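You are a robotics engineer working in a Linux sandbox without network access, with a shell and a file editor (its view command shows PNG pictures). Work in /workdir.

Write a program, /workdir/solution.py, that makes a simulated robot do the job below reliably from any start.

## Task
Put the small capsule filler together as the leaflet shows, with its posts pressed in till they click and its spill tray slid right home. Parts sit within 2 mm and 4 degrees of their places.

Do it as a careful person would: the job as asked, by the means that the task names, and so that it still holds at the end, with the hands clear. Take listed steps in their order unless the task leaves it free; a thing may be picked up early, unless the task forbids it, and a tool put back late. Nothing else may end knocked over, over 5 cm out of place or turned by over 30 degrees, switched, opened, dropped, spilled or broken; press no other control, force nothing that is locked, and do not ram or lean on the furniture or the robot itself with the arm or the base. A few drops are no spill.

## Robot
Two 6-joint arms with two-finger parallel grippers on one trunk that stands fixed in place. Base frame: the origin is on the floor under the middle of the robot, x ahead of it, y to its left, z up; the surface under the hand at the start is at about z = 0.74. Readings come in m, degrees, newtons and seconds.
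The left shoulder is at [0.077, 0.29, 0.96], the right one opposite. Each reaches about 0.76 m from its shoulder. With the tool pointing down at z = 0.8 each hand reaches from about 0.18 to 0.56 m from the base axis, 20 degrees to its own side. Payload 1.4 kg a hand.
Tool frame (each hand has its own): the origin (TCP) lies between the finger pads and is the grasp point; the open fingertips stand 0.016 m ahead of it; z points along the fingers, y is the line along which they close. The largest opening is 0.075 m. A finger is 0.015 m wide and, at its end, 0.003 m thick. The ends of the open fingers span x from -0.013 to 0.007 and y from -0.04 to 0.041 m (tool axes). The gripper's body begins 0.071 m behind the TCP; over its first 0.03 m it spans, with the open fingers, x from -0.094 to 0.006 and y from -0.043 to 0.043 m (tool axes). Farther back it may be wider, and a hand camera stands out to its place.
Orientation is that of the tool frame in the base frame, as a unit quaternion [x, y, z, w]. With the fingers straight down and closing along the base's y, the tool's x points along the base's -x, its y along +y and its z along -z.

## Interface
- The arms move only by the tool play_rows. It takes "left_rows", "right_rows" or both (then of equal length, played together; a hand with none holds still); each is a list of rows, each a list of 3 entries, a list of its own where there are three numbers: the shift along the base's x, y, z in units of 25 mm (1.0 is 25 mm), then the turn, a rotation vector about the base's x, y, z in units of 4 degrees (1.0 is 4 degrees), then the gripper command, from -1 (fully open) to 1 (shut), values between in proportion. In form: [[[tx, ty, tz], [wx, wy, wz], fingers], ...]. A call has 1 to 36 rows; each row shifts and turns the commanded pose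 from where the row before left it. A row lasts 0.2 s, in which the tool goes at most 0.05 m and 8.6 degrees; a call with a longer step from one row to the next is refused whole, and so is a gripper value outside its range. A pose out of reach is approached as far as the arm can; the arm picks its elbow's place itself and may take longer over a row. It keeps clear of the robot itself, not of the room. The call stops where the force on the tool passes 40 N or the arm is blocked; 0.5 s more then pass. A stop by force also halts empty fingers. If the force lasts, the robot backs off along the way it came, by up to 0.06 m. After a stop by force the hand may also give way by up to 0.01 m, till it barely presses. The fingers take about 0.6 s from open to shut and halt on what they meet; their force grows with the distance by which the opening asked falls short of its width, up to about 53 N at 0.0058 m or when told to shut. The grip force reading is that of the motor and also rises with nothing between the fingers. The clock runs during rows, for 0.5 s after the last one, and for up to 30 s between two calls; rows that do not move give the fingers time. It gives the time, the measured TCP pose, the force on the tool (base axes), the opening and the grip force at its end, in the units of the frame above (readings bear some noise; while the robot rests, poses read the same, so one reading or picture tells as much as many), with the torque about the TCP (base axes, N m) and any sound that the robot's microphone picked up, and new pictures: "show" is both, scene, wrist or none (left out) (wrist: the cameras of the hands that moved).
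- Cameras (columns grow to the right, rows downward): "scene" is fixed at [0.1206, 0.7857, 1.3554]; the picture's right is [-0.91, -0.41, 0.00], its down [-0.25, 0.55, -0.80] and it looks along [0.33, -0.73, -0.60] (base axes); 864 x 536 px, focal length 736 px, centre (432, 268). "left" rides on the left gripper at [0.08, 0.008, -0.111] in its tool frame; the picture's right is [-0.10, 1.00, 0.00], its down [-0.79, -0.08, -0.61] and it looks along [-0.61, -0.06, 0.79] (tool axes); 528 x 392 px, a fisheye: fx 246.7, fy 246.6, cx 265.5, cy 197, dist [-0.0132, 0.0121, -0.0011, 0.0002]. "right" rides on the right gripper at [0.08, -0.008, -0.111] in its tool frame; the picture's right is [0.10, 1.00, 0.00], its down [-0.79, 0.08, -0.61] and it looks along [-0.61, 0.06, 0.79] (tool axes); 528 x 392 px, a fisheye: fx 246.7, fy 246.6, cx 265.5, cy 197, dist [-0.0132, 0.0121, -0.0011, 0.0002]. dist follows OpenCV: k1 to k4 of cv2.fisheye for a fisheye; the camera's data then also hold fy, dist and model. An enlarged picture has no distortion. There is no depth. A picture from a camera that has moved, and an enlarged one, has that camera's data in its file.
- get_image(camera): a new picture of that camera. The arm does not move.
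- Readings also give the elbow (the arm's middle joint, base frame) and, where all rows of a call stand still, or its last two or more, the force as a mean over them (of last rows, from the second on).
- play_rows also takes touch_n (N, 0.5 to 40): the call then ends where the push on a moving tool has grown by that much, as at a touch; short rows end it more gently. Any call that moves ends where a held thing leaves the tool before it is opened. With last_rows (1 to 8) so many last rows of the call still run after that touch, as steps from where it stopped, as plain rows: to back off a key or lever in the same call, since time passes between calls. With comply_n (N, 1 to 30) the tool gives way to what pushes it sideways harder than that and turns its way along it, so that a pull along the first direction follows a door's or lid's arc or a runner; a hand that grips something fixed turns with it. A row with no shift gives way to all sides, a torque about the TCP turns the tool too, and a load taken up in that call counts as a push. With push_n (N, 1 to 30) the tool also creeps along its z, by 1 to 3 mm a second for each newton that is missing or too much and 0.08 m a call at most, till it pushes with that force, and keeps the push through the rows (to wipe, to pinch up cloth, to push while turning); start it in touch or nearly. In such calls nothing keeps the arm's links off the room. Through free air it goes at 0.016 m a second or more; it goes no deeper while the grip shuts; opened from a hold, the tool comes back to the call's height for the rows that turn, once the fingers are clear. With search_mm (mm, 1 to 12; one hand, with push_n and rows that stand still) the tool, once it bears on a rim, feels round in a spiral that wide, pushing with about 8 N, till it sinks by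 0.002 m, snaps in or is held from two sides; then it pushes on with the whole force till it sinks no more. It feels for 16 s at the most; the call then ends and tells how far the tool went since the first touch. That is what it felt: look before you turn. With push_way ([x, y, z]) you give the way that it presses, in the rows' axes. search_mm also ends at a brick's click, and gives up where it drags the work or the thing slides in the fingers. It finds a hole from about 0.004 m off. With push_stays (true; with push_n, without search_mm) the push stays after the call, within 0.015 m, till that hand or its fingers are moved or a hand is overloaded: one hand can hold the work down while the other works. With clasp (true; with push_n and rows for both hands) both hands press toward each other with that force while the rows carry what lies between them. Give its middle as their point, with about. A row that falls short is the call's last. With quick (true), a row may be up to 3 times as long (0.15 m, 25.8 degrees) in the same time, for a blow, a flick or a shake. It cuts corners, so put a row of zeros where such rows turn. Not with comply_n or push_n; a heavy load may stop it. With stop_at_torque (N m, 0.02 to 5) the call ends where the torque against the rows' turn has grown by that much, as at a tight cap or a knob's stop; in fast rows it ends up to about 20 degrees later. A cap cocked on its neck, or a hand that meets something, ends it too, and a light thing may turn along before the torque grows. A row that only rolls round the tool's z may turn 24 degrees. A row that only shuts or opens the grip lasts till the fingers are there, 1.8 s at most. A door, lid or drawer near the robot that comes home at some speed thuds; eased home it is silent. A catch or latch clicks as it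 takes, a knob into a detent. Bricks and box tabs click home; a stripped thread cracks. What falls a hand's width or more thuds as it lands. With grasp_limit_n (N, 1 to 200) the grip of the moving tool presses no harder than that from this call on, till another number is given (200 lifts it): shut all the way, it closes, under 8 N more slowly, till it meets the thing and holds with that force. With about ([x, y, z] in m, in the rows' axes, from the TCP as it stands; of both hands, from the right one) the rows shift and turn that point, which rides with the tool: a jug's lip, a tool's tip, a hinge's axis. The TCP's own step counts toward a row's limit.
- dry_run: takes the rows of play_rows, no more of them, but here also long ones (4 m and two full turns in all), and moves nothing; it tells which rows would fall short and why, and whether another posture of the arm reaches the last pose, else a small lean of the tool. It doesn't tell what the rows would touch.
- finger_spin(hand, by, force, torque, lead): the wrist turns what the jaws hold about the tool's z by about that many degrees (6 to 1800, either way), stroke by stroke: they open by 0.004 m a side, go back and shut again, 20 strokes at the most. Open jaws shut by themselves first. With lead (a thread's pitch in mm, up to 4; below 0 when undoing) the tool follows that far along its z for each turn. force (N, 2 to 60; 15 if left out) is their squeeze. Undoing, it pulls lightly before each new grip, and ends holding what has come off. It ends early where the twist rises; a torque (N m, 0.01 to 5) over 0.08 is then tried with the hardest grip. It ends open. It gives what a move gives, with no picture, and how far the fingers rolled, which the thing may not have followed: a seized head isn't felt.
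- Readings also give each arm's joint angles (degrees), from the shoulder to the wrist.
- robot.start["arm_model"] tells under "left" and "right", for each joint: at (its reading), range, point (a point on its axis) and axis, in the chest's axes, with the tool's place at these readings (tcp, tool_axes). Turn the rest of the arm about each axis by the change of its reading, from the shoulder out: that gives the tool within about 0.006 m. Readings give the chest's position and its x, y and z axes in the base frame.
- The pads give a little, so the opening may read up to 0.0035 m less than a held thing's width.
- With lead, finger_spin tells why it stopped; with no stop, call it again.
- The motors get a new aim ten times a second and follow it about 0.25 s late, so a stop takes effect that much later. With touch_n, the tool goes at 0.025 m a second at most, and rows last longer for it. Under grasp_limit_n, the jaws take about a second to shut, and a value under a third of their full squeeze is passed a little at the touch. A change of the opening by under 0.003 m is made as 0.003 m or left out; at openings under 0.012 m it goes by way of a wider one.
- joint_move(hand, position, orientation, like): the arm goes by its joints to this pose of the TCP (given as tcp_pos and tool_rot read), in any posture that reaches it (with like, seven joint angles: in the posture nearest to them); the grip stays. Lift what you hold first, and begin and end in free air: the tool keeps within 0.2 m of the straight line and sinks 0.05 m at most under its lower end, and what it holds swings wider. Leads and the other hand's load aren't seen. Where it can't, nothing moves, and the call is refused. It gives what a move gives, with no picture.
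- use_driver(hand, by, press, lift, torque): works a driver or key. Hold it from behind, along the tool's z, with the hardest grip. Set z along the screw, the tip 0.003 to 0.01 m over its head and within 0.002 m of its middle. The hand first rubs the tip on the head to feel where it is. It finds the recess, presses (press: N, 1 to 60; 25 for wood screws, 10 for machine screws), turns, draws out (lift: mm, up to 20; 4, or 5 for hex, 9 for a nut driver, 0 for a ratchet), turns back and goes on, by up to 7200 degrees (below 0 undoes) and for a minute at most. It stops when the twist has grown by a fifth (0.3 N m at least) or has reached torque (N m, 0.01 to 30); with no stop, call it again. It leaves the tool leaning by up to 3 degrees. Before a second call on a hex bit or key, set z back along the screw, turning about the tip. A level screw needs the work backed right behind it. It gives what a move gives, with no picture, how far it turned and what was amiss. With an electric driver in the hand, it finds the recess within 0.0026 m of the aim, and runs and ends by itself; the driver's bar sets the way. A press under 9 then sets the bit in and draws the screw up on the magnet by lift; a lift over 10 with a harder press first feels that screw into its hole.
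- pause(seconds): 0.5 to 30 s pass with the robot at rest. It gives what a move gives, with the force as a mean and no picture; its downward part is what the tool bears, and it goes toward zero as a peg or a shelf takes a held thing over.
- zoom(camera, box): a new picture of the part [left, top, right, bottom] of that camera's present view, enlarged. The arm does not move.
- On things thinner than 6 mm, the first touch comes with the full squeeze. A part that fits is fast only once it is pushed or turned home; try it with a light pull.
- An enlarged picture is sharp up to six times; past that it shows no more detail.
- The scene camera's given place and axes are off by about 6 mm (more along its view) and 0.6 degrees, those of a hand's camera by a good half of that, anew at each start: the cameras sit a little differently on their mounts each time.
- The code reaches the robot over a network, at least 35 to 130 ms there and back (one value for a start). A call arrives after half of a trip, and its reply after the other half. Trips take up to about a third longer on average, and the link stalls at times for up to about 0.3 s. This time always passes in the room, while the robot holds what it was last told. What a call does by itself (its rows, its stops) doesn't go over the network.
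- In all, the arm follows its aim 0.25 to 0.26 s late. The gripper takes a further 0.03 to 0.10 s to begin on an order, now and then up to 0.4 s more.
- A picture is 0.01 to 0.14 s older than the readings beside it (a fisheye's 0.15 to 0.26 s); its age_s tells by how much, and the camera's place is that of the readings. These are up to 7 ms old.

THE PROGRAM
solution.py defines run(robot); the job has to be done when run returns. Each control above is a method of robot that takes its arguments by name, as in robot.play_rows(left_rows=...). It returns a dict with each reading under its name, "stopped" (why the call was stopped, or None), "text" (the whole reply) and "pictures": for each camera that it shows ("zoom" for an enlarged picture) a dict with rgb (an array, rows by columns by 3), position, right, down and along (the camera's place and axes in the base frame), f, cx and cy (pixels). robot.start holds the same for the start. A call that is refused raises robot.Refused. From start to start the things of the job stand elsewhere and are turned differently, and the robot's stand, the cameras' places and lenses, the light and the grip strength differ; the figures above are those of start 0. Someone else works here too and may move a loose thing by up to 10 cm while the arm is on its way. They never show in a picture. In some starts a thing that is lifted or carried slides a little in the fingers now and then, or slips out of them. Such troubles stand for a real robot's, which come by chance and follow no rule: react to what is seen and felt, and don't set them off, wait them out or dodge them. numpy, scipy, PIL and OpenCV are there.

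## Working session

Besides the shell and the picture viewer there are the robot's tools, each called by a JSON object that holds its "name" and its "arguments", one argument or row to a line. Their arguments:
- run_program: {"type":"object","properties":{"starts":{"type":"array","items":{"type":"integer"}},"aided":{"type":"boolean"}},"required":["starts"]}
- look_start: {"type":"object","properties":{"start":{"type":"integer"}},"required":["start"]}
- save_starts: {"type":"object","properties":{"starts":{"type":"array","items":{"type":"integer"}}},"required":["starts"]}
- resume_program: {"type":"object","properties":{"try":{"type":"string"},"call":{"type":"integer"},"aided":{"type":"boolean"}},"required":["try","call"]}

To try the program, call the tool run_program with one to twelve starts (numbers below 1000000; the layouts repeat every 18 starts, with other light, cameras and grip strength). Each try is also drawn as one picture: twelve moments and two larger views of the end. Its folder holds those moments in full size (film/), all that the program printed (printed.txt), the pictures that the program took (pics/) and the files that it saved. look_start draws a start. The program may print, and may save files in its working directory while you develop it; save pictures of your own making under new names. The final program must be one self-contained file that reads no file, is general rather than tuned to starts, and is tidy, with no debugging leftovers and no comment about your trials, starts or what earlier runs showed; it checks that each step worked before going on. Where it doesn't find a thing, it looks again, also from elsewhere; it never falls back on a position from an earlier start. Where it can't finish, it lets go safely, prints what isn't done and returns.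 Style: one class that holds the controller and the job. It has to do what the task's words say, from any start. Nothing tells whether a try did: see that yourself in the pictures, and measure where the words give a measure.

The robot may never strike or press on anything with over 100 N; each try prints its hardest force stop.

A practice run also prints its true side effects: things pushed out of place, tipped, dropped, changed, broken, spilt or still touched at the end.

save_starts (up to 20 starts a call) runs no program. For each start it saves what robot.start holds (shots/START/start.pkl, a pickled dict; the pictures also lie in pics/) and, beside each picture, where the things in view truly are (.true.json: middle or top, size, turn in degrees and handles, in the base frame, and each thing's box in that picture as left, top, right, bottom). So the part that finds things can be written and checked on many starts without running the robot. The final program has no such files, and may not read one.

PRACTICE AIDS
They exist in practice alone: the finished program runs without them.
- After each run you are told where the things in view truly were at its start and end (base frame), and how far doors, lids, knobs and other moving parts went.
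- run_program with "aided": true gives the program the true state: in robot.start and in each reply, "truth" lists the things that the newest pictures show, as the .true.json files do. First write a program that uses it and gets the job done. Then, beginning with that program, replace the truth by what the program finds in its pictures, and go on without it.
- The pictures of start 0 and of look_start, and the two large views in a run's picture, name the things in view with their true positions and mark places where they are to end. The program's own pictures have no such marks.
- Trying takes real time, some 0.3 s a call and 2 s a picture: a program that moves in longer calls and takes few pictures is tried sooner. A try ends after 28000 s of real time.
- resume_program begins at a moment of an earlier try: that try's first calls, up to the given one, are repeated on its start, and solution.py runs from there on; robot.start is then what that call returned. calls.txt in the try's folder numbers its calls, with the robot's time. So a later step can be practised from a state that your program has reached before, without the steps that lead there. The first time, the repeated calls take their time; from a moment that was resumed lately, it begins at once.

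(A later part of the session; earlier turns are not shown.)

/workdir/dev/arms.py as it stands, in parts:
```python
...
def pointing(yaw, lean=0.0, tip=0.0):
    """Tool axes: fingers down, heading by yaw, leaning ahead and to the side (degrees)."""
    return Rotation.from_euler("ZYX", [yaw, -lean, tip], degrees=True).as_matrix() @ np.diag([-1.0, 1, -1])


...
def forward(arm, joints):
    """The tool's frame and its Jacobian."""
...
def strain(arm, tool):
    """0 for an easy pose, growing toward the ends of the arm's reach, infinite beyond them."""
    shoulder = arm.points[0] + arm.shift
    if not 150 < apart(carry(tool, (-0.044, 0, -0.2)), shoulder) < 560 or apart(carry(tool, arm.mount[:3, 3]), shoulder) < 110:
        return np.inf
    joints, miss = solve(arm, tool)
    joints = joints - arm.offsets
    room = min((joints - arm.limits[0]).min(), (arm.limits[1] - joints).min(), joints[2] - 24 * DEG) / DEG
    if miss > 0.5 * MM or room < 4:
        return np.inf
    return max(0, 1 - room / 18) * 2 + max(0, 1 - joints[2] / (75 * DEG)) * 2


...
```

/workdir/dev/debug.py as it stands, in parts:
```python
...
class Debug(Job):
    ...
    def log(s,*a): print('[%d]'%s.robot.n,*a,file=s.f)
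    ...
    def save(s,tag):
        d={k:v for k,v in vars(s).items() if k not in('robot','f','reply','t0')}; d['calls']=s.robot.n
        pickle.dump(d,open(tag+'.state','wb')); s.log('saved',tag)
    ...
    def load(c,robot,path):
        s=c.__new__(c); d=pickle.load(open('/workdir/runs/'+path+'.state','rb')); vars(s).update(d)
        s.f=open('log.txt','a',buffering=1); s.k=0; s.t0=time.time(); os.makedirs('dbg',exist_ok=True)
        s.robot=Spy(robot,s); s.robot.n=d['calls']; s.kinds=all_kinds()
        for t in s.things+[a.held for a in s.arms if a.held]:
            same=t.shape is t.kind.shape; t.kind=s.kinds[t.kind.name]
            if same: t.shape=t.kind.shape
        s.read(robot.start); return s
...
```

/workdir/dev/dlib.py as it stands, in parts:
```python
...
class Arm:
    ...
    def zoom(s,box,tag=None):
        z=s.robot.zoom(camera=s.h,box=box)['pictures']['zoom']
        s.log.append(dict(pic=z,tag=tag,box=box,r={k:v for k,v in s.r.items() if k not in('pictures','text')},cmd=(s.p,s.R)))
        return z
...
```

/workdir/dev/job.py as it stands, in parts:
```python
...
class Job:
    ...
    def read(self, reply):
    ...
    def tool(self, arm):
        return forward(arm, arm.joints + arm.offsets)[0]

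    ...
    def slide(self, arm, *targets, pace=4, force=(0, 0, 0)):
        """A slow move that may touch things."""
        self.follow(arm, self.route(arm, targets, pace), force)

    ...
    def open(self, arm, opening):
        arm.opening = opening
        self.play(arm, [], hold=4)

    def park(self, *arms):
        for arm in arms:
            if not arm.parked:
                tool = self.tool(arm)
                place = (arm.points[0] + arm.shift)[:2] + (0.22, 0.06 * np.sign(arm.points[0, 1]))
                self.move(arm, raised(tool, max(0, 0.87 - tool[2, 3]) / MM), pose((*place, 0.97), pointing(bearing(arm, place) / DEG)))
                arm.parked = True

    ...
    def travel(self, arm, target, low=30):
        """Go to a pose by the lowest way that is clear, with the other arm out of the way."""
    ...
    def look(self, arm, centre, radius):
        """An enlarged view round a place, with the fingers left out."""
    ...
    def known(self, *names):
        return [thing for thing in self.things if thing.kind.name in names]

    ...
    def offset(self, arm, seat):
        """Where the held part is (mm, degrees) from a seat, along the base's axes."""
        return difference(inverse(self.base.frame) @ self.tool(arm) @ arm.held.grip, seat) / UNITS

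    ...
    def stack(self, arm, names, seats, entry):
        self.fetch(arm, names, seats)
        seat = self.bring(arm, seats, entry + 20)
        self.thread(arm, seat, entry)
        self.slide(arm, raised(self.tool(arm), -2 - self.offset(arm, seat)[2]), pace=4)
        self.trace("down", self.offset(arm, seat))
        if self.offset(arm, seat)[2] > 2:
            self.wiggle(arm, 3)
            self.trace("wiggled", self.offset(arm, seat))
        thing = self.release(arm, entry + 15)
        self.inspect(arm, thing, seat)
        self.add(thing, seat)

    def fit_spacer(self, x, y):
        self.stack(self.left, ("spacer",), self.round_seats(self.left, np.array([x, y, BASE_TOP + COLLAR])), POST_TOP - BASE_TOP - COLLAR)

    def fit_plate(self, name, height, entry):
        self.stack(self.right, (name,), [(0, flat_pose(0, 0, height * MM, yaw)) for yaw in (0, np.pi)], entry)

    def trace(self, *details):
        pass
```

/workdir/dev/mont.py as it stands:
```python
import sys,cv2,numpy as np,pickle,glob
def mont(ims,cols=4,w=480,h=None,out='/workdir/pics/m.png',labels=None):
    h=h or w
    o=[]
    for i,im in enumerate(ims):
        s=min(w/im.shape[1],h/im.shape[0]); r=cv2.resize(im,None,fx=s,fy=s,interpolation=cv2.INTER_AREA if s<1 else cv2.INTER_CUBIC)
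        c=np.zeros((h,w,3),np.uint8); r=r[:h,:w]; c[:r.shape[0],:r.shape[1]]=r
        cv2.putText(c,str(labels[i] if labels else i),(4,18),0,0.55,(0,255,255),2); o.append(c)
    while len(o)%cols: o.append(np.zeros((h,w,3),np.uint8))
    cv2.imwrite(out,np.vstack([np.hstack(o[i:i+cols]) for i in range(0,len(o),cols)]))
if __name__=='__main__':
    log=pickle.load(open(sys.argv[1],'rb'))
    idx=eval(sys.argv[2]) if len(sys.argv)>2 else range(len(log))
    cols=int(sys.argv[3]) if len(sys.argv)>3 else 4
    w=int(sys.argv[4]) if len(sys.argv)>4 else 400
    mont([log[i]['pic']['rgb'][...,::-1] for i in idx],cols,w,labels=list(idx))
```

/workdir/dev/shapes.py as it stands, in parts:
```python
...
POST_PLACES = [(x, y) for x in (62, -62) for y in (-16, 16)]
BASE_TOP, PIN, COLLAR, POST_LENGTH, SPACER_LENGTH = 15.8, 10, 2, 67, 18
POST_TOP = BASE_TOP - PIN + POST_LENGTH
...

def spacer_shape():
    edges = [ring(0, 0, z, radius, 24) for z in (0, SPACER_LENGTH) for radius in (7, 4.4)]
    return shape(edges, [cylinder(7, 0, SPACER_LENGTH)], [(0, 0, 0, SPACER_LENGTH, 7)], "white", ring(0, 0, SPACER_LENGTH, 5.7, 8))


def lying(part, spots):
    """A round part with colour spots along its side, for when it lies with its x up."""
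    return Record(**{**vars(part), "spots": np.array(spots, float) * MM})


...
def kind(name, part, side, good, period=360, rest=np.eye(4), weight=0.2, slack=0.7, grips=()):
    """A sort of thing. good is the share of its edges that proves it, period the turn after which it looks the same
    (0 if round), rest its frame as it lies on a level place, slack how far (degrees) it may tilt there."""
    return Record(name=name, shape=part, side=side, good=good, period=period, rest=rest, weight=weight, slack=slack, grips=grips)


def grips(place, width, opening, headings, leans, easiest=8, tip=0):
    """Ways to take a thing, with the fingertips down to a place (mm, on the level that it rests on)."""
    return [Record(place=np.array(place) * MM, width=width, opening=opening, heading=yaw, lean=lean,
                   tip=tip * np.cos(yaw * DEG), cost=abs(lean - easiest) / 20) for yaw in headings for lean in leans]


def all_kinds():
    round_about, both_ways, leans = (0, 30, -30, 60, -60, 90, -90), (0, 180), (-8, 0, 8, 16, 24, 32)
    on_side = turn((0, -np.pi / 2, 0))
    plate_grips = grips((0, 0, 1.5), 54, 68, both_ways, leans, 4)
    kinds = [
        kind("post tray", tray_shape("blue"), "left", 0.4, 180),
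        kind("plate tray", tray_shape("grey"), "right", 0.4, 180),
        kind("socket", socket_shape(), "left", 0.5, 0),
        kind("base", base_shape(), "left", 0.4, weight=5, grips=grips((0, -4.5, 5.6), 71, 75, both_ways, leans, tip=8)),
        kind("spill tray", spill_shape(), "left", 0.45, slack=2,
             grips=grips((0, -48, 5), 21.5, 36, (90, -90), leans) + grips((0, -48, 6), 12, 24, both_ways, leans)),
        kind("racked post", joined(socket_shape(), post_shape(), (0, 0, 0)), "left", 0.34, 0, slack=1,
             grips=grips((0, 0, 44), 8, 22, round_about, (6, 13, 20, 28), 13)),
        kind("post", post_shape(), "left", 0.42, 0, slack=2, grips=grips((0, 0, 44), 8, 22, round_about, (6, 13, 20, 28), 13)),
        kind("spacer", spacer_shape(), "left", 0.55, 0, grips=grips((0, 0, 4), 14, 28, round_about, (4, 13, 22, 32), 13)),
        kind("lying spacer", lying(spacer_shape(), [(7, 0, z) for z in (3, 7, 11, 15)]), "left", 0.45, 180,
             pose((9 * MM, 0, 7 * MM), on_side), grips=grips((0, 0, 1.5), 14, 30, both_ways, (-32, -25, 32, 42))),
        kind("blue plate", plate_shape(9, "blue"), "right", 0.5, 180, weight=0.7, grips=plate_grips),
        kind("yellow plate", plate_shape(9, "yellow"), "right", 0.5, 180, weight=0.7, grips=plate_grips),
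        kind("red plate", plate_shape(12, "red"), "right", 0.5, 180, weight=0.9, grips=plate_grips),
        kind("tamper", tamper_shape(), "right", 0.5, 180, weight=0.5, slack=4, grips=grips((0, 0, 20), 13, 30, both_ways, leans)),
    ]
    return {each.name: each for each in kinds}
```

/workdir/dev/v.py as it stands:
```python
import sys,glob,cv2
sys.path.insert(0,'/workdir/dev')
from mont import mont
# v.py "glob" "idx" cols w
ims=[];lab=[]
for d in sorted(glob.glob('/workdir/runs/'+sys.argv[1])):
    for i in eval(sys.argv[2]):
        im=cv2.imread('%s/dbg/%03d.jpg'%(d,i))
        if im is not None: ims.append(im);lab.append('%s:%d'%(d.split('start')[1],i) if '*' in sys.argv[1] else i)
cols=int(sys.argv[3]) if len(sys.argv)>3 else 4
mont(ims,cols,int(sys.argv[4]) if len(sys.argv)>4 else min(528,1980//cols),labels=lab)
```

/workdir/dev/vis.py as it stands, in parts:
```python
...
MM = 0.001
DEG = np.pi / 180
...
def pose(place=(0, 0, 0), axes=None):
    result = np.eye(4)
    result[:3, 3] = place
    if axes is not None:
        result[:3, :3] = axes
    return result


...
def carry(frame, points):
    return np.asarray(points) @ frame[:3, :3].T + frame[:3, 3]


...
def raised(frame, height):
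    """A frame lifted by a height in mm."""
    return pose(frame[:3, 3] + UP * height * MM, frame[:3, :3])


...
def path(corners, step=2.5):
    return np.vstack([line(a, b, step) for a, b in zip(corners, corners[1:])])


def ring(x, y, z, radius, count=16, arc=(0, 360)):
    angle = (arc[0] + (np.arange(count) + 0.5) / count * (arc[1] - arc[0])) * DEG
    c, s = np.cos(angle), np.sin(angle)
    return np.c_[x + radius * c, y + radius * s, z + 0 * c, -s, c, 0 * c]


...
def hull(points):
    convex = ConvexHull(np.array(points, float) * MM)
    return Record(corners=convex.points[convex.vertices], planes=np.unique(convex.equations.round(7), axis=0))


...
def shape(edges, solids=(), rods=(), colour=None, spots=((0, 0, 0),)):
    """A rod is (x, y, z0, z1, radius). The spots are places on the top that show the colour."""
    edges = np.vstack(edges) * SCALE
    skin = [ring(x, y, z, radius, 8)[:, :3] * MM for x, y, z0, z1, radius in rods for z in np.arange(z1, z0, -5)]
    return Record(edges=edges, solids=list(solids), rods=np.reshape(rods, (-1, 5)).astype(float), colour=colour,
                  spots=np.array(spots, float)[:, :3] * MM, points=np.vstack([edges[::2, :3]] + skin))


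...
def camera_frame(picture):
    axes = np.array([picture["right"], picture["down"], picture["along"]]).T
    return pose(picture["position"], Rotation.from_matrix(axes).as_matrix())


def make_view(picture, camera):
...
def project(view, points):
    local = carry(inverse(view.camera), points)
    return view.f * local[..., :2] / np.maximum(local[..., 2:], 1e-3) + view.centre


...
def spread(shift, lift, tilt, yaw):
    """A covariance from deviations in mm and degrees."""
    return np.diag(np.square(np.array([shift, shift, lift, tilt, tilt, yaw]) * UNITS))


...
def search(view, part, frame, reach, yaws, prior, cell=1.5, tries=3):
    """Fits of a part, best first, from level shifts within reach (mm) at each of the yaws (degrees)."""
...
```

```bash
cd /workdir && python3 - <<'E'
p='dev/shapes.py'; s=open(p).read()
a=s.index('def spacer_shape'); b=s.index('def lying(')
s=s[:a]+'''def spacer_shape():
    top = SPACER_LENGTH
    rims = [ring(0, 0, z, radius, 24) for z, radius in ((0, 6.5), (0.5, 7), (top - 0.5, 7), (top, 6.5))]
    bore = [ring(0, 0, z, 4.9, 24) for z in (0, top)]
    return shape(rims + bore, [hull(np.vstack(rims)[:, :3])], [(0, 0, 0.5, top - 0.5, 7)], "white", ring(0, 0, top, 5.7, 8))


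'''+s[b:]
s=s.replace('grips=grips((0, 0, 4), 14, 28, round_about','grips=grips((0, 0, 7), 14, 28, round_about')
open(p,'w').write(s)
p='dev/arms.py'; s=open(p).read()
s=s.replace('''    if miss > 0.5 * MM or room < 4:
        return np.inf
    return max(0, 1 - room / 18) * 2 + max(0, 1 - joints[2] / (75 * DEG)) * 2
''','''    balls = (carry(forward(arm, joints)[0], HAND_BALLS[:, :3] * MM) - arm.shift) / MM
    ahead, above = (balls[:, ::2] - PLATFORM_EDGE).clip(0).T
    if miss > 0.5 * MM or room < 4 or (np.hypot(ahead, above) - HAND_BALLS[:, 3]).min() < 6 or balls[:, 0].min() < 75:
        return np.inf
    over_platform = np.clip((HAND_BALLS[:, 3] + 25 - ahead).max() / 25, 0, 1)
    return max(0, 1 - room / 18) * 2 + max(0, 1 - joints[2] / (75 * DEG)) * 2 + over_platform
''')
s=s.replace('''PINCH = ''','''PLATFORM_EDGE = (130, 830)
HAND_BALLS = np.array([(88, 0, -122, 53), (-55, 0, -82, 82), (0, 0, 0, 45)])
PINCH = ''')
open(p,'w').write(s)
p='dev/job.py'; s=open(p).read()
s=s.replace('''        self.slide(arm, raised(self.tool(arm), -2 - self.offset(arm, seat)[2]), pace=4)
        self.trace("down", self.offset(arm, seat))
        if self.offset(arm, seat)[2] > 2:''','''        self.slide(arm, raised(self.tool(arm), 1 - self.offset(arm, seat)[2]), pace=4)
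        self.trace("down", self.offset(arm, seat))
        if self.offset(arm, seat)[2] > 4:''')
open(p,'w').write(s)
E
cat > solution.py <<'E'
import sys; sys.path.insert(0,'/workdir/dev')
from debug import *
@guard
def run(robot):
    s=Debug.load(robot,'018_start0/posts'); s.keep=1
    for t in s.known('spacer'): t.shape=t.kind.shape
    P=sorted(POST_PLACES,key=lambda p:p[1])
    for x,y in P: s.fit_spacer(x,y)
    s.save('spacers')
    for n,h in (('blue plate',35.8),('yellow plate',44.8),('red plate',53.8)):
        s.fit_plate(n,h,POST_TOP-h); s.save(n.split()[0])
    s.fit_plate('tamper',65.8-12.4,12); s.save('tamper')
    s.park(*s.arms)
E
```

```text
(no output)
```

{"name": "resume_program", "arguments": {
  "try": "018_start0",
  "call": 312,
  "aided": true
}}

```text
start 0: the program ran to its end; ended at 901 s after 229 calls; force stops 0; side effects: none; picture: runs/021_start0/film.png
truly, at the start (base frame, m): filler base middle [0.363, 0.0, 0.751], turned 171.0 degrees; spill tray middle [0.31, 0.252, 0.753], turned -77.0 degrees; spacer middle [0.505, 0.239, 0.753], turned -165.0 degrees; spacer middle [0.457, 0.407, 0.753], turned -67.0 degrees; spacer middle [0.362, 0.369, 0.753], turned 67.0 degrees; spacer middle [0.352, 0.151, 0.753], turned -156.0 degrees; narrow body plate middle [0.366, -0.209, 0.748], turned -93.0 degrees; narrow middle plate middle [0.448, -0.214, 0.748], turned -93.0 degrees; narrow capping plate middle [0.285, -0.205, 0.75], turned -93.0 degrees; narrow tamper middle [0.359, -0.333, 0.761], turned -3.0 degrees; guide post middle [0.436, 0.367, 0.777], turned -77.0 degrees; guide post middle [0.448, 0.313, 0.777], turned -77.0 degrees; guide post middle [0.461, 0.258, 0.777], turned -77.0 degrees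; guide post middle [0.473, 0.203, 0.777], turned -77.0 degrees; post tray middle [0.372, 0.266, 0.747], turned -77.0 degrees; plate tray middle [0.364, -0.245, 0.744], turned -93.0 degrees
truly, at the end (base frame, m): filler base middle [0.35, -0.002, 0.751], turned -133.0 degrees; spill tray middle [0.341, 0.007, 0.765], turned -133.0 degrees; spacer middle [0.381, 0.054, 0.768], turned 165.0 degrees; spacer middle [0.319, -0.058, 0.768], turned -30.0 degrees; spacer middle [0.296, -0.036, 0.768], turned -89.0 degrees; narrow body plate middle [0.35, -0.002, 0.782], turned -133.0 degrees; narrow middle plate middle [0.35, -0.002, 0.791], turned -133.0 degrees; narrow capping plate middle [0.35, -0.002, 0.801], turned -133.0 degrees; narrow tamper middle [0.349, -0.003, 0.814], turned 47.0 degrees; guide post middle [0.404, 0.032, 0.78], turned -123.0 degrees; guide post middle [0.319, -0.058, 0.78], turned -131.0 degrees; guide post middle [0.381, 0.054, 0.78], turned -109.0 degrees; guide post middle [0.296, -0.036, 0.78], turned -119.0 degrees; plate tray middle [0.364, -0.245, 0.744], turned -93.0 degrees; post tray middle [0.372, 0.266, 0.747], turned -77.0 degrees
```

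```bash
cd /workdir && grep -v -e 'trim [1-9]' -e '^ ' runs/021_start0/log.txt | grep -v -e 'held' -e assembly| cut -c1-120
```

```text
[312] grip spacer 2.33 0 13
[314] #1 spacer 0.71 0.71 0.71 (350.7 156.0 743.8 yaw -0.2 tilt 0.4) 106
[316] #2 spacer 0.73 0.73 0.73 (350.2 155.9 743.9 yaw -0.3 tilt 0.7) 111
[317] trim 0 [-0.69  0.15]
[318] at grip [-0.69  1.25 -0.64  0.05  0.25  0.14]
[319] gap 12.6 14
[321] in hand [-0.57  0.05  0.02 -0.03 -0.13  0.01] 12.6
[323] in hand [-0.05 -0.03  0.22  0.07 -0.   -0.03] 12.6
[326] in hand [-0.07 -0.01  0.09  0.12 -0.06 -0.04] 12.6
[327] trim 0 [-1.47  0.19]
[331] lined up [ 0.2   0.13 56.12  0.55 -1.08  0.  ]
[332] lowered [-1.22 -0.31 46.78  0.47 -0.98  0.  ]
[333] down [-1.48 -0.22  0.78  0.54 -0.89  0.11]
[337] #9 set spacer 0.60 (293.8 -33.6 760.1 yaw 35.1 tilt 0.4) 107
[337] lies [ 0.06 -0.35  0.88 -0.01 -0.06  0.01]
[337] grip spacer 2.32 0 13
[339] #10 spacer 0.70 0.70 0.70 (504.1 243.1 742.7 yaw 0.0 tilt 0.3) 107
[341] #11 spacer 0.74 0.74 0.74 (503.5 243.4 742.6 yaw 0.0 tilt 0.6) 111
[342] trim 0 [1.9  0.57]
[349] at grip [ 2.11  0.57  2.77 -0.07 -0.19 -0.16]
[350] gap 12.0 14
[352] in hand [-0.92  0.02 -0.81 -0.11  0.08  0.04] 12.0
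[354] in hand [-0.08 -0.02  0.17 -0.02  0.07  0.01] 12.0
[357] in hand [-0.05 -0.01  0.08  0.02  0.02 -0.01] 12.0
[358] trim 0 [-1.33  1.23]
[359] lined up [ 0.08  0.16 57.09 -0.74 -0.26 -0.19]
[360] lowered [-0.38 -0.31 46.76 -0.81 -0.27 -0.12]
[361] down [-0.54  0.04  1.36 -1.14 -0.41 -0.11]
[365] #18 set spacer 0.58 (380.1 57.8 759.5 yaw -37.7 tilt 0.4) 107
[365] lies [ 0.16  0.28  1.15 -0.04 -0.09 -0.  ]
[365] grip spacer 1.84 60 13
[367] #19 spacer 0.77 0.77 0.77 (361.3 372.8 743.3 yaw 0.1 tilt 0.6) 107
[369] #20 spacer 0.71 0.71 0.69 (361.4 372.2 743.5 yaw 0.2 tilt 0.7) 110
[370] trim 0 [0.31 2.03]
[373] at grip [-1.45 -2.   -1.27 -0.34  0.24 -0.25]
[374] gap 12.8 14
[376] in hand [-0.56 -0.05 -0.71 -0.21  0.11  0.07] 12.8
[378] in hand [ 0.09 -0.02 -0.05 -0.09  0.02  0.03] 12.8
[381] in hand [ 0.03  0.01 -0.05 -0.01 -0.    0.  ] 12.8
[384] in hand [-0.01  0.01  0.01  0.01  0.   -0.  ] 12.8
[385] trim 0 [-1.63  1.18]
[389] lined up [ 0.09 -0.37 60.46 -0.43 -1.07  0.11]
[390] lowered [-1.51  0.32 48.43 -0.44 -1.07  0.23]
[391] down [-1.87  0.81  1.62 -0.26 -1.04  0.33]
[395] #29 set spacer 0.57 (318.2 -55.3 760.0 yaw -84.0 tilt 0.5) 107
[395] lies [ 0.28  0.51  1.39 -0.   -0.24 -0.  ]
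[395] grip spacer 2.15 -90 13
[397] #30 spacer 0.72 0.72 0.72 (457.4 412.9 742.4 yaw 0.2 tilt 0.4) 107
[399] #31 spacer 0.75 0.75 0.75 (456.7 413.0 742.0 yaw 0.2 tilt 0.8) 110
[400] trim 0 [-0.68  1.  ]
[405] at grip [ 1.94 -1.6   1.71  0.35 -0.05 -0.28]
[406] gap 12.0 14
[408] in hand [-0.59 -0.11 -0.15  0.12 -0.6  -0.04] 12.0
[410] in hand [-0.01  0.07 -0.05 -0.04 -0.17  0.01] 12.0
[413] in hand [ 0.02  0.02 -0.06  0.04  0.02 -0.01] 12.0
[416] in hand [-0.01  0.    0.02  0.01  0.01 -0.  ] 12.0
[417] trim 0 [-2.02  2.48]
[420] lined up [ 0.4  -0.4  64.79 -1.17  0.15 -0.11]
[421] lowered [-0.05  0.33 47.52 -1.39  0.11  0.03]
[422] down [-0.48  0.18  2.1  -1.87  0.17 -0.07]
[426] #40 set spacer 0.60 (403.7 36.7 759.1 yaw 21.9 tilt 0.3) 107
[426] lies [-0.32 -0.09  0.98  0.01  0.11 -0.  ]
[426] saved spacers
[426] grip blue plate 2.91 0 8
[429] #41 blue plate 0.83 0.83 0.59 (363.9 -207.1 742.5 yaw 86.8 tilt 0.3) 175
[431] #42 blue plate 0.83 0.83 0.83 (364.3 -208.8 742.8 yaw 86.5 tilt 0.5) 175
[432] trim 0 [-0.57 -0.64]
[433] at grip [ 0.85  1.08  0.43 -0.05 -0.13  0.18]
[434] gap 53.2 54
[436] in hand [ 0.12  0.07 -0.3  -0.49 -0.07 -0.01] 53.2
[438] in hand [ 0.02 -0.04  0.25 -0.17  0.21  0.09] 53.2
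[441] in hand [ 0.    0.01 -0.01 -0.2   0.02  0.02] 53.2
[444] in hand [ 0.01 -0.03 -0.03 -0.21  0.05 -0.01] 53.2
[445] trim 0 [-0.45 -2.51]
[449] lined up [ 0.66  0.27 41.35  0.54  0.01 -0.19]
[450] lowered [ 0.24  0.72 30.29  0.63  0.21 -0.27]
[451] down [-0.13  0.86  1.04  0.61  0.46 -0.27]
[455] #51 set blue plate 0.83 (349.3 0.4 777.7 yaw 46.3 tilt 0.8) 175
[455] lies [-0.4   0.23  0.65 -0.31  0.01 -0.07]
[455] saved blue
[455] grip yellow plate 5.54 0 0
[457] #52 yellow plate 0.77 0.77 0.59 (447.2 -213.8 741.0 yaw 86.4 tilt 0.5) 171
[459] #53 yellow plate 0.78 0.78 0.78 (446.8 -213.9 740.8 yaw 86.4 tilt 0.8) 149
[460] trim 0 [0.14 0.12]
[461] at grip [ 0.91  0.75  1.46  0.   -0.24  0.06]
[462] gap 53.2 54
[464] in hand [-0.49  0.06 -0.2  -0.03  0.02 -0.1 ] 53.2
[466] in hand [-0.1  -0.04 -0.48  0.01  0.18  0.02] 53.2
[469] in hand [-0.    0.03 -0.18  0.   -0.12 -0.01] 53.2
[472] in hand [ 0.08  0.01  0.04  0.02 -0.22  0.02] 53.2
[473] trim 0 [-0.64  0.11]
[476] lined up [ 0.47  0.35 32.04 -0.82  0.23 -0.34]
[477] lowered [-1.4   0.24 26.8  -0.84  0.74 -0.36]
[478] wiggled [-1.05  1.38 24.09 -0.59  0.76  0.01]
[479] down [-0.57  1.22  0.41 -0.49  0.75  0.12]
[483] #62 set yellow plate 0.71 (349.2 0.5 786.3 yaw 46.2 tilt 1.0) 173
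[483] lies [-0.07 -0.2  -0.05 -0.09 -0.15 -0.45]
[483] saved yellow
[483] grip red plate 2.31 0 8
[485] #63 red plate 0.80 0.80 0.62 (282.3 -204.0 744.2 yaw 86.5 tilt 0.6) 175
[487] #64 red plate 0.78 0.78 0.78 (282.3 -203.9 744.7 yaw 86.5 tilt 0.9) 175
[488] trim 0 [0.23 0.68]
[489] at grip [-0.85 -0.9  -0.46 -0.18  0.37  0.  ]
[490] gap 53.2 54
[492] in hand [-0.09  0.09  0.09 -0.37 -0.25 -0.08] 53.2
[494] in hand [ 0.15 -0.06  0.5   0.06  0.53  0.07] 53.2
[497] in hand [ 0.01 -0.    0.05  0.04  0.09 -0.01] 53.2
[498] trim 0 [2.36 0.01]
[501] lined up [-0.02  0.01 19.91  0.49  0.74  0.48]
[502] lowered [ 0.71  0.22 12.04  0.52  1.07  0.48]
[503] down [0.5  0.03 3.48 0.55 1.21 0.47]
[507] #71 set red plate 0.82 (349.1 0.3 795.4 yaw 46.4 tilt 0.8) 175
[507] lies [-0.45 -1.12 -3.76 -0.75 -0.12  0.07]
[507] saved red
[507] grip tamper 0.25 180 8
[509] #72 tamper 0.82 0.82 0.81 (356.4 -331.2 739.5 yaw 176.3 tilt 2.1) 167
[511] #73 tamper 0.83 0.83 0.83 (356.6 -330.3 739.3 yaw 176.4 tilt 2.4) 146
[512] trim 0 [-0.13  0.04]
[513] at grip [ 0.19 -0.49  0.34  0.14 -0.08 -0.13]
[514] gap 12.2 13
[516] in hand [ 0.16 -0.14 -0.62  0.14 -0.61  0.07] 12.2
[518] in hand [-0.05  0.17 -0.59 -0.7  -1.09 -0.07] 12.2
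[521] in hand [-0.13 -0.11  1.78 -0.15  1.28  0.27] 12.2
[524] in hand [ 0.05  0.03 -0.12 -0.14  0.17 -0.07] 12.2
[525] trim 0 [-0.57 -0.13]
[533] lined up [ 1.14  0.35 12.57  0.27  0.12  0.61]
[534] lowered [0.91 0.66 8.83 0.35 0.34 0.61]
[535] wiggled [0.58 0.93 7.23 0.09 0.38 0.67]
[536] down [ 0.22 -0.23  2.57  0.09  0.48  0.77]
[540] #82 set tamper 0.72 (349.9 0.1 793.7 yaw -133.2 tilt 1.1) 149
[540] lies [ 0.14  0.07 -1.23 -0.06 -0.39  0.31]
[540] saved tamper
```

```bash
cd /workdir && ls runs/021_start0/film; python3 dev/v.py "021_start0" "[42,47,48,51,64,69,71,73,74,79,80,82]" 4
```

```text
00_531s.png
01_559s.png
02_589s.png
03_624s.png
04_658s.png
05_697s.png
06_697s.png
07_734s.png
08_774s.png
09_815s.png
10_858s.png
11_901s.png
```

View /workdir/pics/m.png

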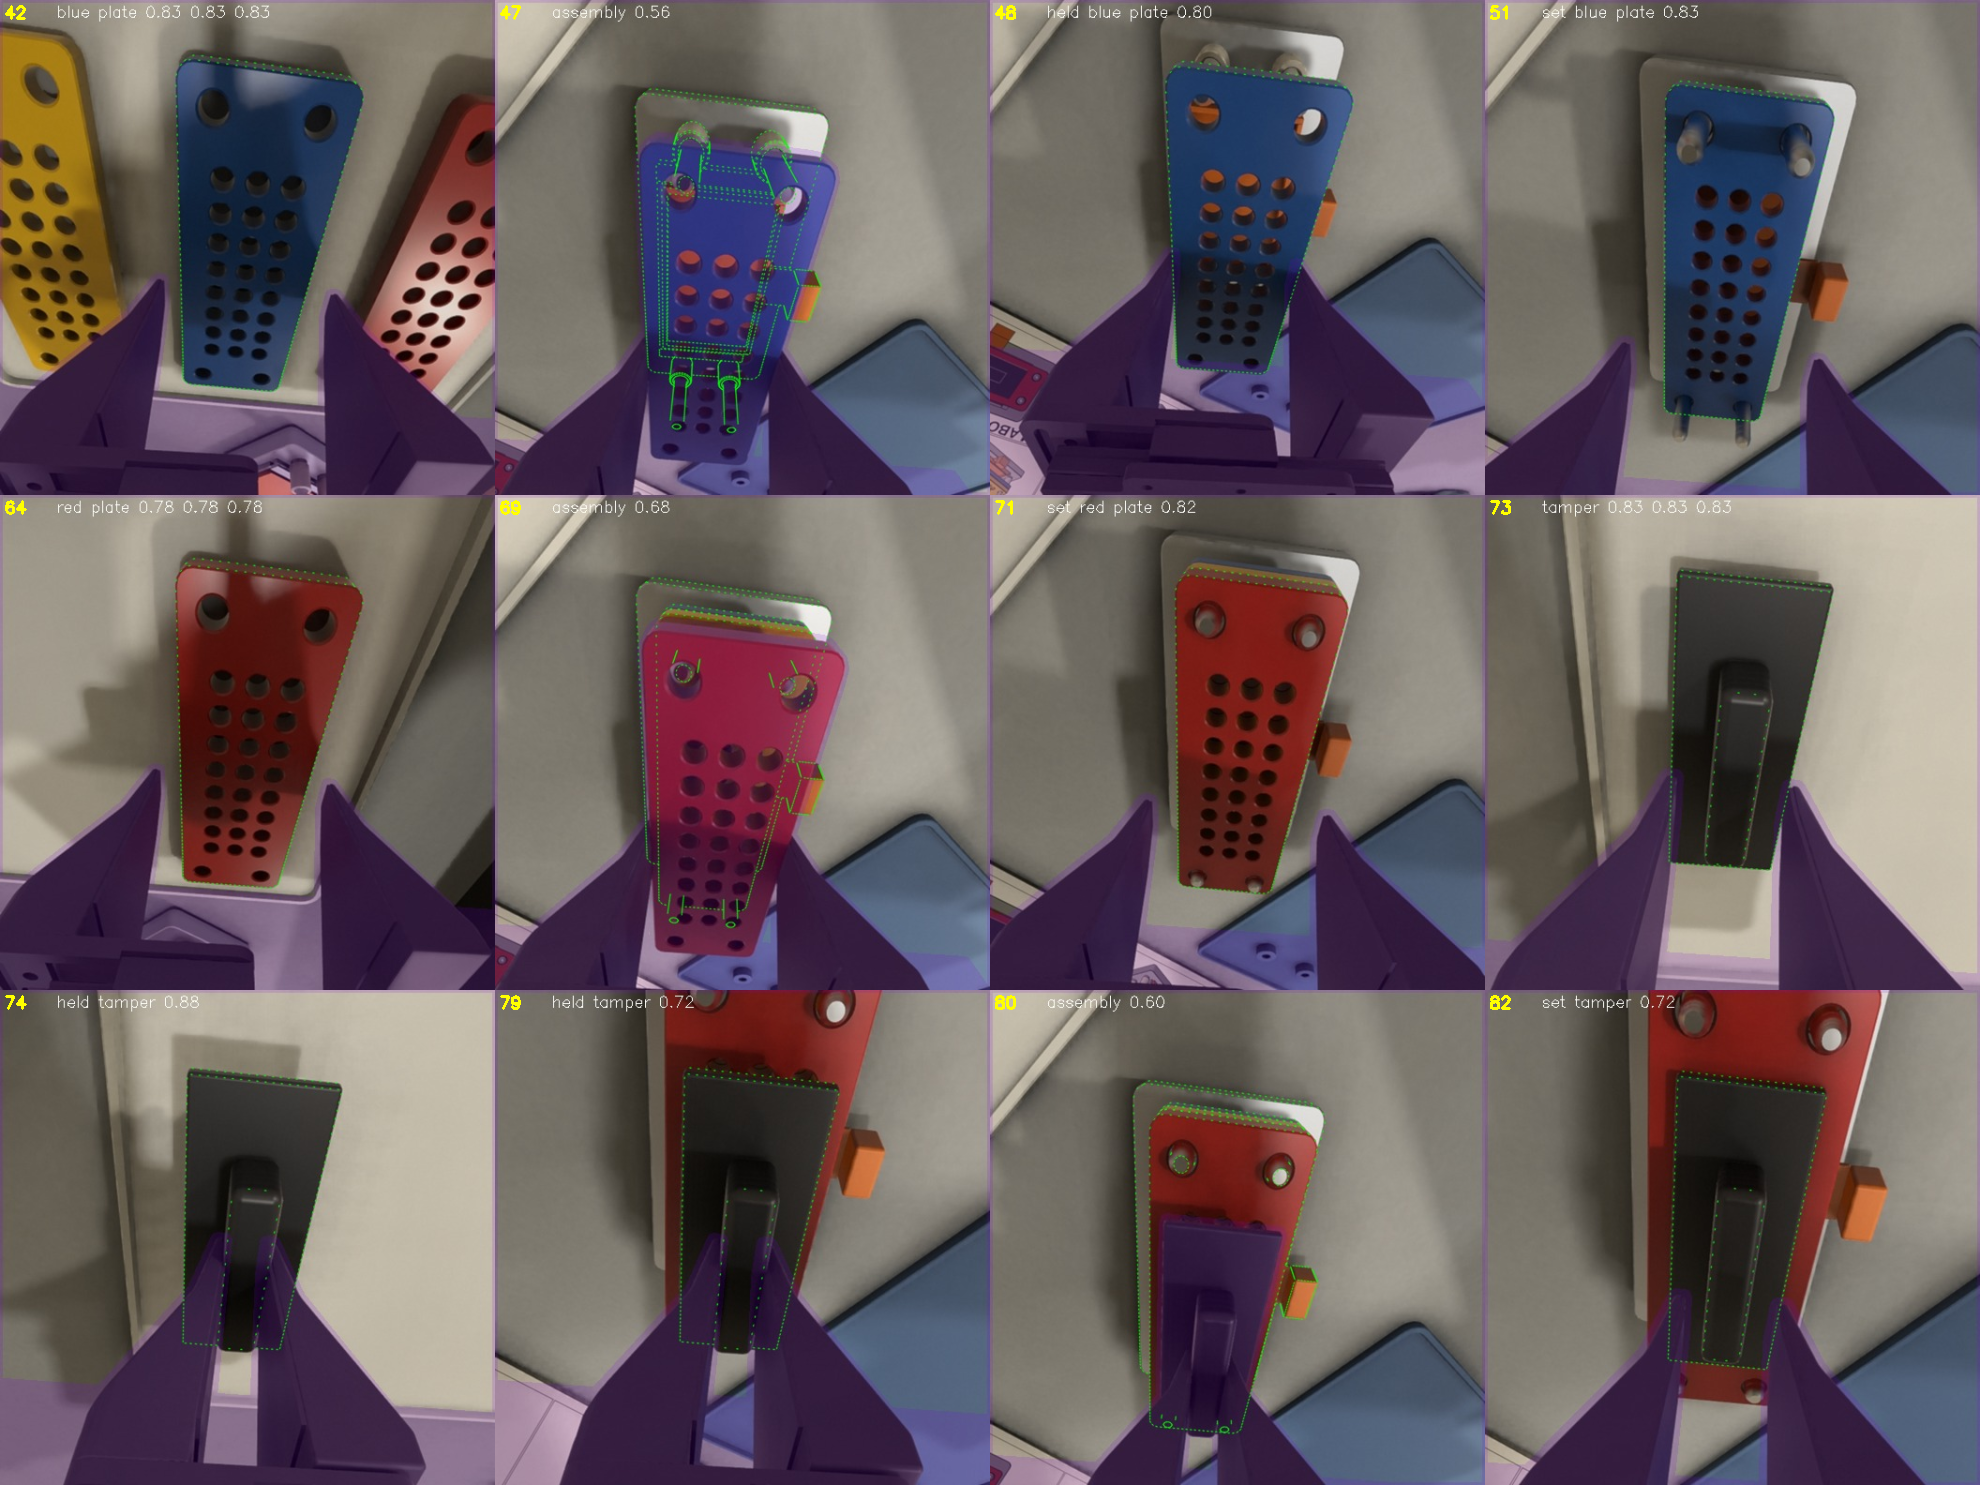

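```bash
cd /workdir && cat > solution.py <<'E'
import sys; sys.path.insert(0,'/workdir/dev')
from debug import *
@guard
def run(robot):
    s=Debug.load(robot,'021_start0/tamper'); s.keep=1
    c=s.base.frame[:3,3]+UP*.04
    for arm,h,l,d in ((s.left,-43,45,.09),(s.left,-80,45,.11),(s.right,47,45,.13),(s.right,10,45,.11),(s.right,85,40,.11)):
        T=pose(c-d*np.array([np.cos(h*DEG),np.sin(h*DEG),0])*.8+UP*.02,pointing(h,l))
        try:
            s.travel(arm,T)
        except Exception as e: s.log(e); continue
        v=s.look(arm,c,85); fit=search(v,s.base.shape,s.base.frame,12,(-3,0,3),spread(6,4,2,3))[0]; s.trace('fits','side',v,s.base.shape,[fit])
        v=s.look(arm,c+UP*.02,45); s.trace('fits','side',v,s.base.shape,[fit])
    s.park(*s.arms)
    p=robot.start['pictures']['scene'] if 'scene' in robot.start['pictures'] else robot.get_image(camera='scene')['pictures']['scene']
    x,y=project(make_view(p,camera_frame(p)),c)
    z=robot.zoom(camera='scene',box=[int(x-75),int(y-60),int(x+75),int(y+60)])['pictures']['zoom']
    v=make_view(z,camera_frame(z)); fit=search(v,s.base.shape,s.base.frame,30,(-3,0,3),spread(6,4,2,3))[0]; s.trace('fits','scene',v,s.base.shape,[fit])
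E
```

```text
(no output)
```

{"name": "resume_program", "arguments": {
  "try": "021_start0",
  "call": 540,
  "aided": true
}}

```text
start 0: the program ran to its end; ended at 937 s after 16 calls; force stops 0; side effects: none; picture: runs/022_start0/film.png
truly, at the start (base frame, m): filler base middle [0.363, 0.0, 0.751], turned 171.0 degrees; spill tray middle [0.31, 0.252, 0.753], turned -77.0 degrees; spacer middle [0.505, 0.239, 0.753], turned -165.0 degrees; spacer middle [0.457, 0.407, 0.753], turned -67.0 degrees; spacer middle [0.362, 0.369, 0.753], turned 67.0 degrees; spacer middle [0.352, 0.151, 0.753], turned -156.0 degrees; narrow body plate middle [0.366, -0.209, 0.748], turned -93.0 degrees; narrow middle plate middle [0.448, -0.214, 0.748], turned -93.0 degrees; narrow capping plate middle [0.285, -0.205, 0.75], turned -93.0 degrees; narrow tamper middle [0.359, -0.333, 0.761], turned -3.0 degrees; guide post middle [0.436, 0.367, 0.777], turned -77.0 degrees; guide post middle [0.448, 0.313, 0.777], turned -77.0 degrees; guide post middle [0.461, 0.258, 0.777], turned -77.0 degrees; guide post middle [0.473, 0.203, 0.777], turned -77.0 degrees; post tray middle [0.372, 0.266, 0.747], turned -77.0 degrees; plate tray middle [0.364, -0.245, 0.744], turned -93.0 degrees
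truly, at the end (base frame, m): filler base middle [0.35, -0.002, 0.751], turned -133.0 degrees; spill tray middle [0.341, 0.007, 0.765], turned -133.0 degrees; spacer middle [0.381, 0.054, 0.768], turned 165.0 degrees; spacer middle [0.319, -0.058, 0.768], turned -30.0 degrees; spacer middle [0.296, -0.036, 0.768], turned -89.0 degrees; narrow body plate middle [0.35, -0.002, 0.782], turned -133.0 degrees; narrow middle plate middle [0.35, -0.002, 0.791], turned -133.0 degrees; narrow capping plate middle [0.35, -0.002, 0.801], turned -133.0 degrees; narrow tamper middle [0.349, -0.003, 0.814], turned 47.0 degrees; guide post middle [0.404, 0.032, 0.78], turned -123.0 degrees; guide post middle [0.319, -0.058, 0.78], turned -131.0 degrees; guide post middle [0.381, 0.054, 0.78], turned -109.0 degrees; guide post middle [0.296, -0.036, 0.78], turned -119.0 degrees; post tray middle [0.372, 0.266, 0.747], turned -77.0 degrees; plate tray middle [0.364, -0.245, 0.744], turned -93.0 degrees
```

```bash
cd /workdir && cat runs/022_start0/log.txt | cut -c1-150; python3 dev/v.py "022_start0" "range(1,12)" 4
```

```text
[543] #1 side 0.51 (346.6 1.6 740.6 yaw -133.6 tilt 0.8) 1101
[544] #2 side 0.51 (346.6 1.6 740.6 yaw -133.6 tilt 0.8) 1101
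[546] #3 side 0.42 (348.6 4.8 739.7 yaw -133.1 tilt 0.5) 1020
[547] #4 side 0.42 (348.6 4.8 739.7 yaw -133.1 tilt 0.5) 1020
[549] reply {'right hand out of reach, approached as far as the arm can': "row 14 (row 14: the arm would meet the robot's body; short by 0.006 m and 1
[549] the right arm stopped: row 14 (row 14: the arm would meet the robot's body; short by 0.006 m and 1.0 degrees)
[550] reply {'right hand out of reach, approached as far as the arm can': "row 4 (row 4: the arm would meet the robot's body; short by 0.004 m and 1.0
[550] the right arm stopped: row 4 (row 4: the arm would meet the robot's body; short by 0.004 m and 1.0 degrees)
[552] #5 side 0.49 (348.4 -1.6 739.9 yaw -133.6 tilt 0.8) 921
[553] #6 side 0.49 (348.4 -1.6 739.9 yaw -133.6 tilt 0.8) 921
[554] #7 scene 0.32 (350.3 1.8 747.9 yaw -133.0 tilt 0.6) 1343[ WARN:0@0.036] global loadsave.cpp:275 findDecoder imread_('/workdir/runs/022_start0/dbg/008.jpg'): can't open/read file: check file path/integrity
[ WARN:0@0.036] global loadsave.cpp:275 findDecoder imread_('/workdir/runs/022_start0/dbg/009.jpg'): can't open/read file: check file path/integrity
[ WARN:0@0.036] global loadsave.cpp:275 findDecoder imread_('/workdir/runs/022_start0/dbg/010.jpg'): can't open/read file: check file path/integrity
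[ WARN:0@0.036] global loadsave.cpp:275 findDecoder imread_('/workdir/runs/022_start0/dbg/011.jpg'): can't open/read file: check file path/integrity
```

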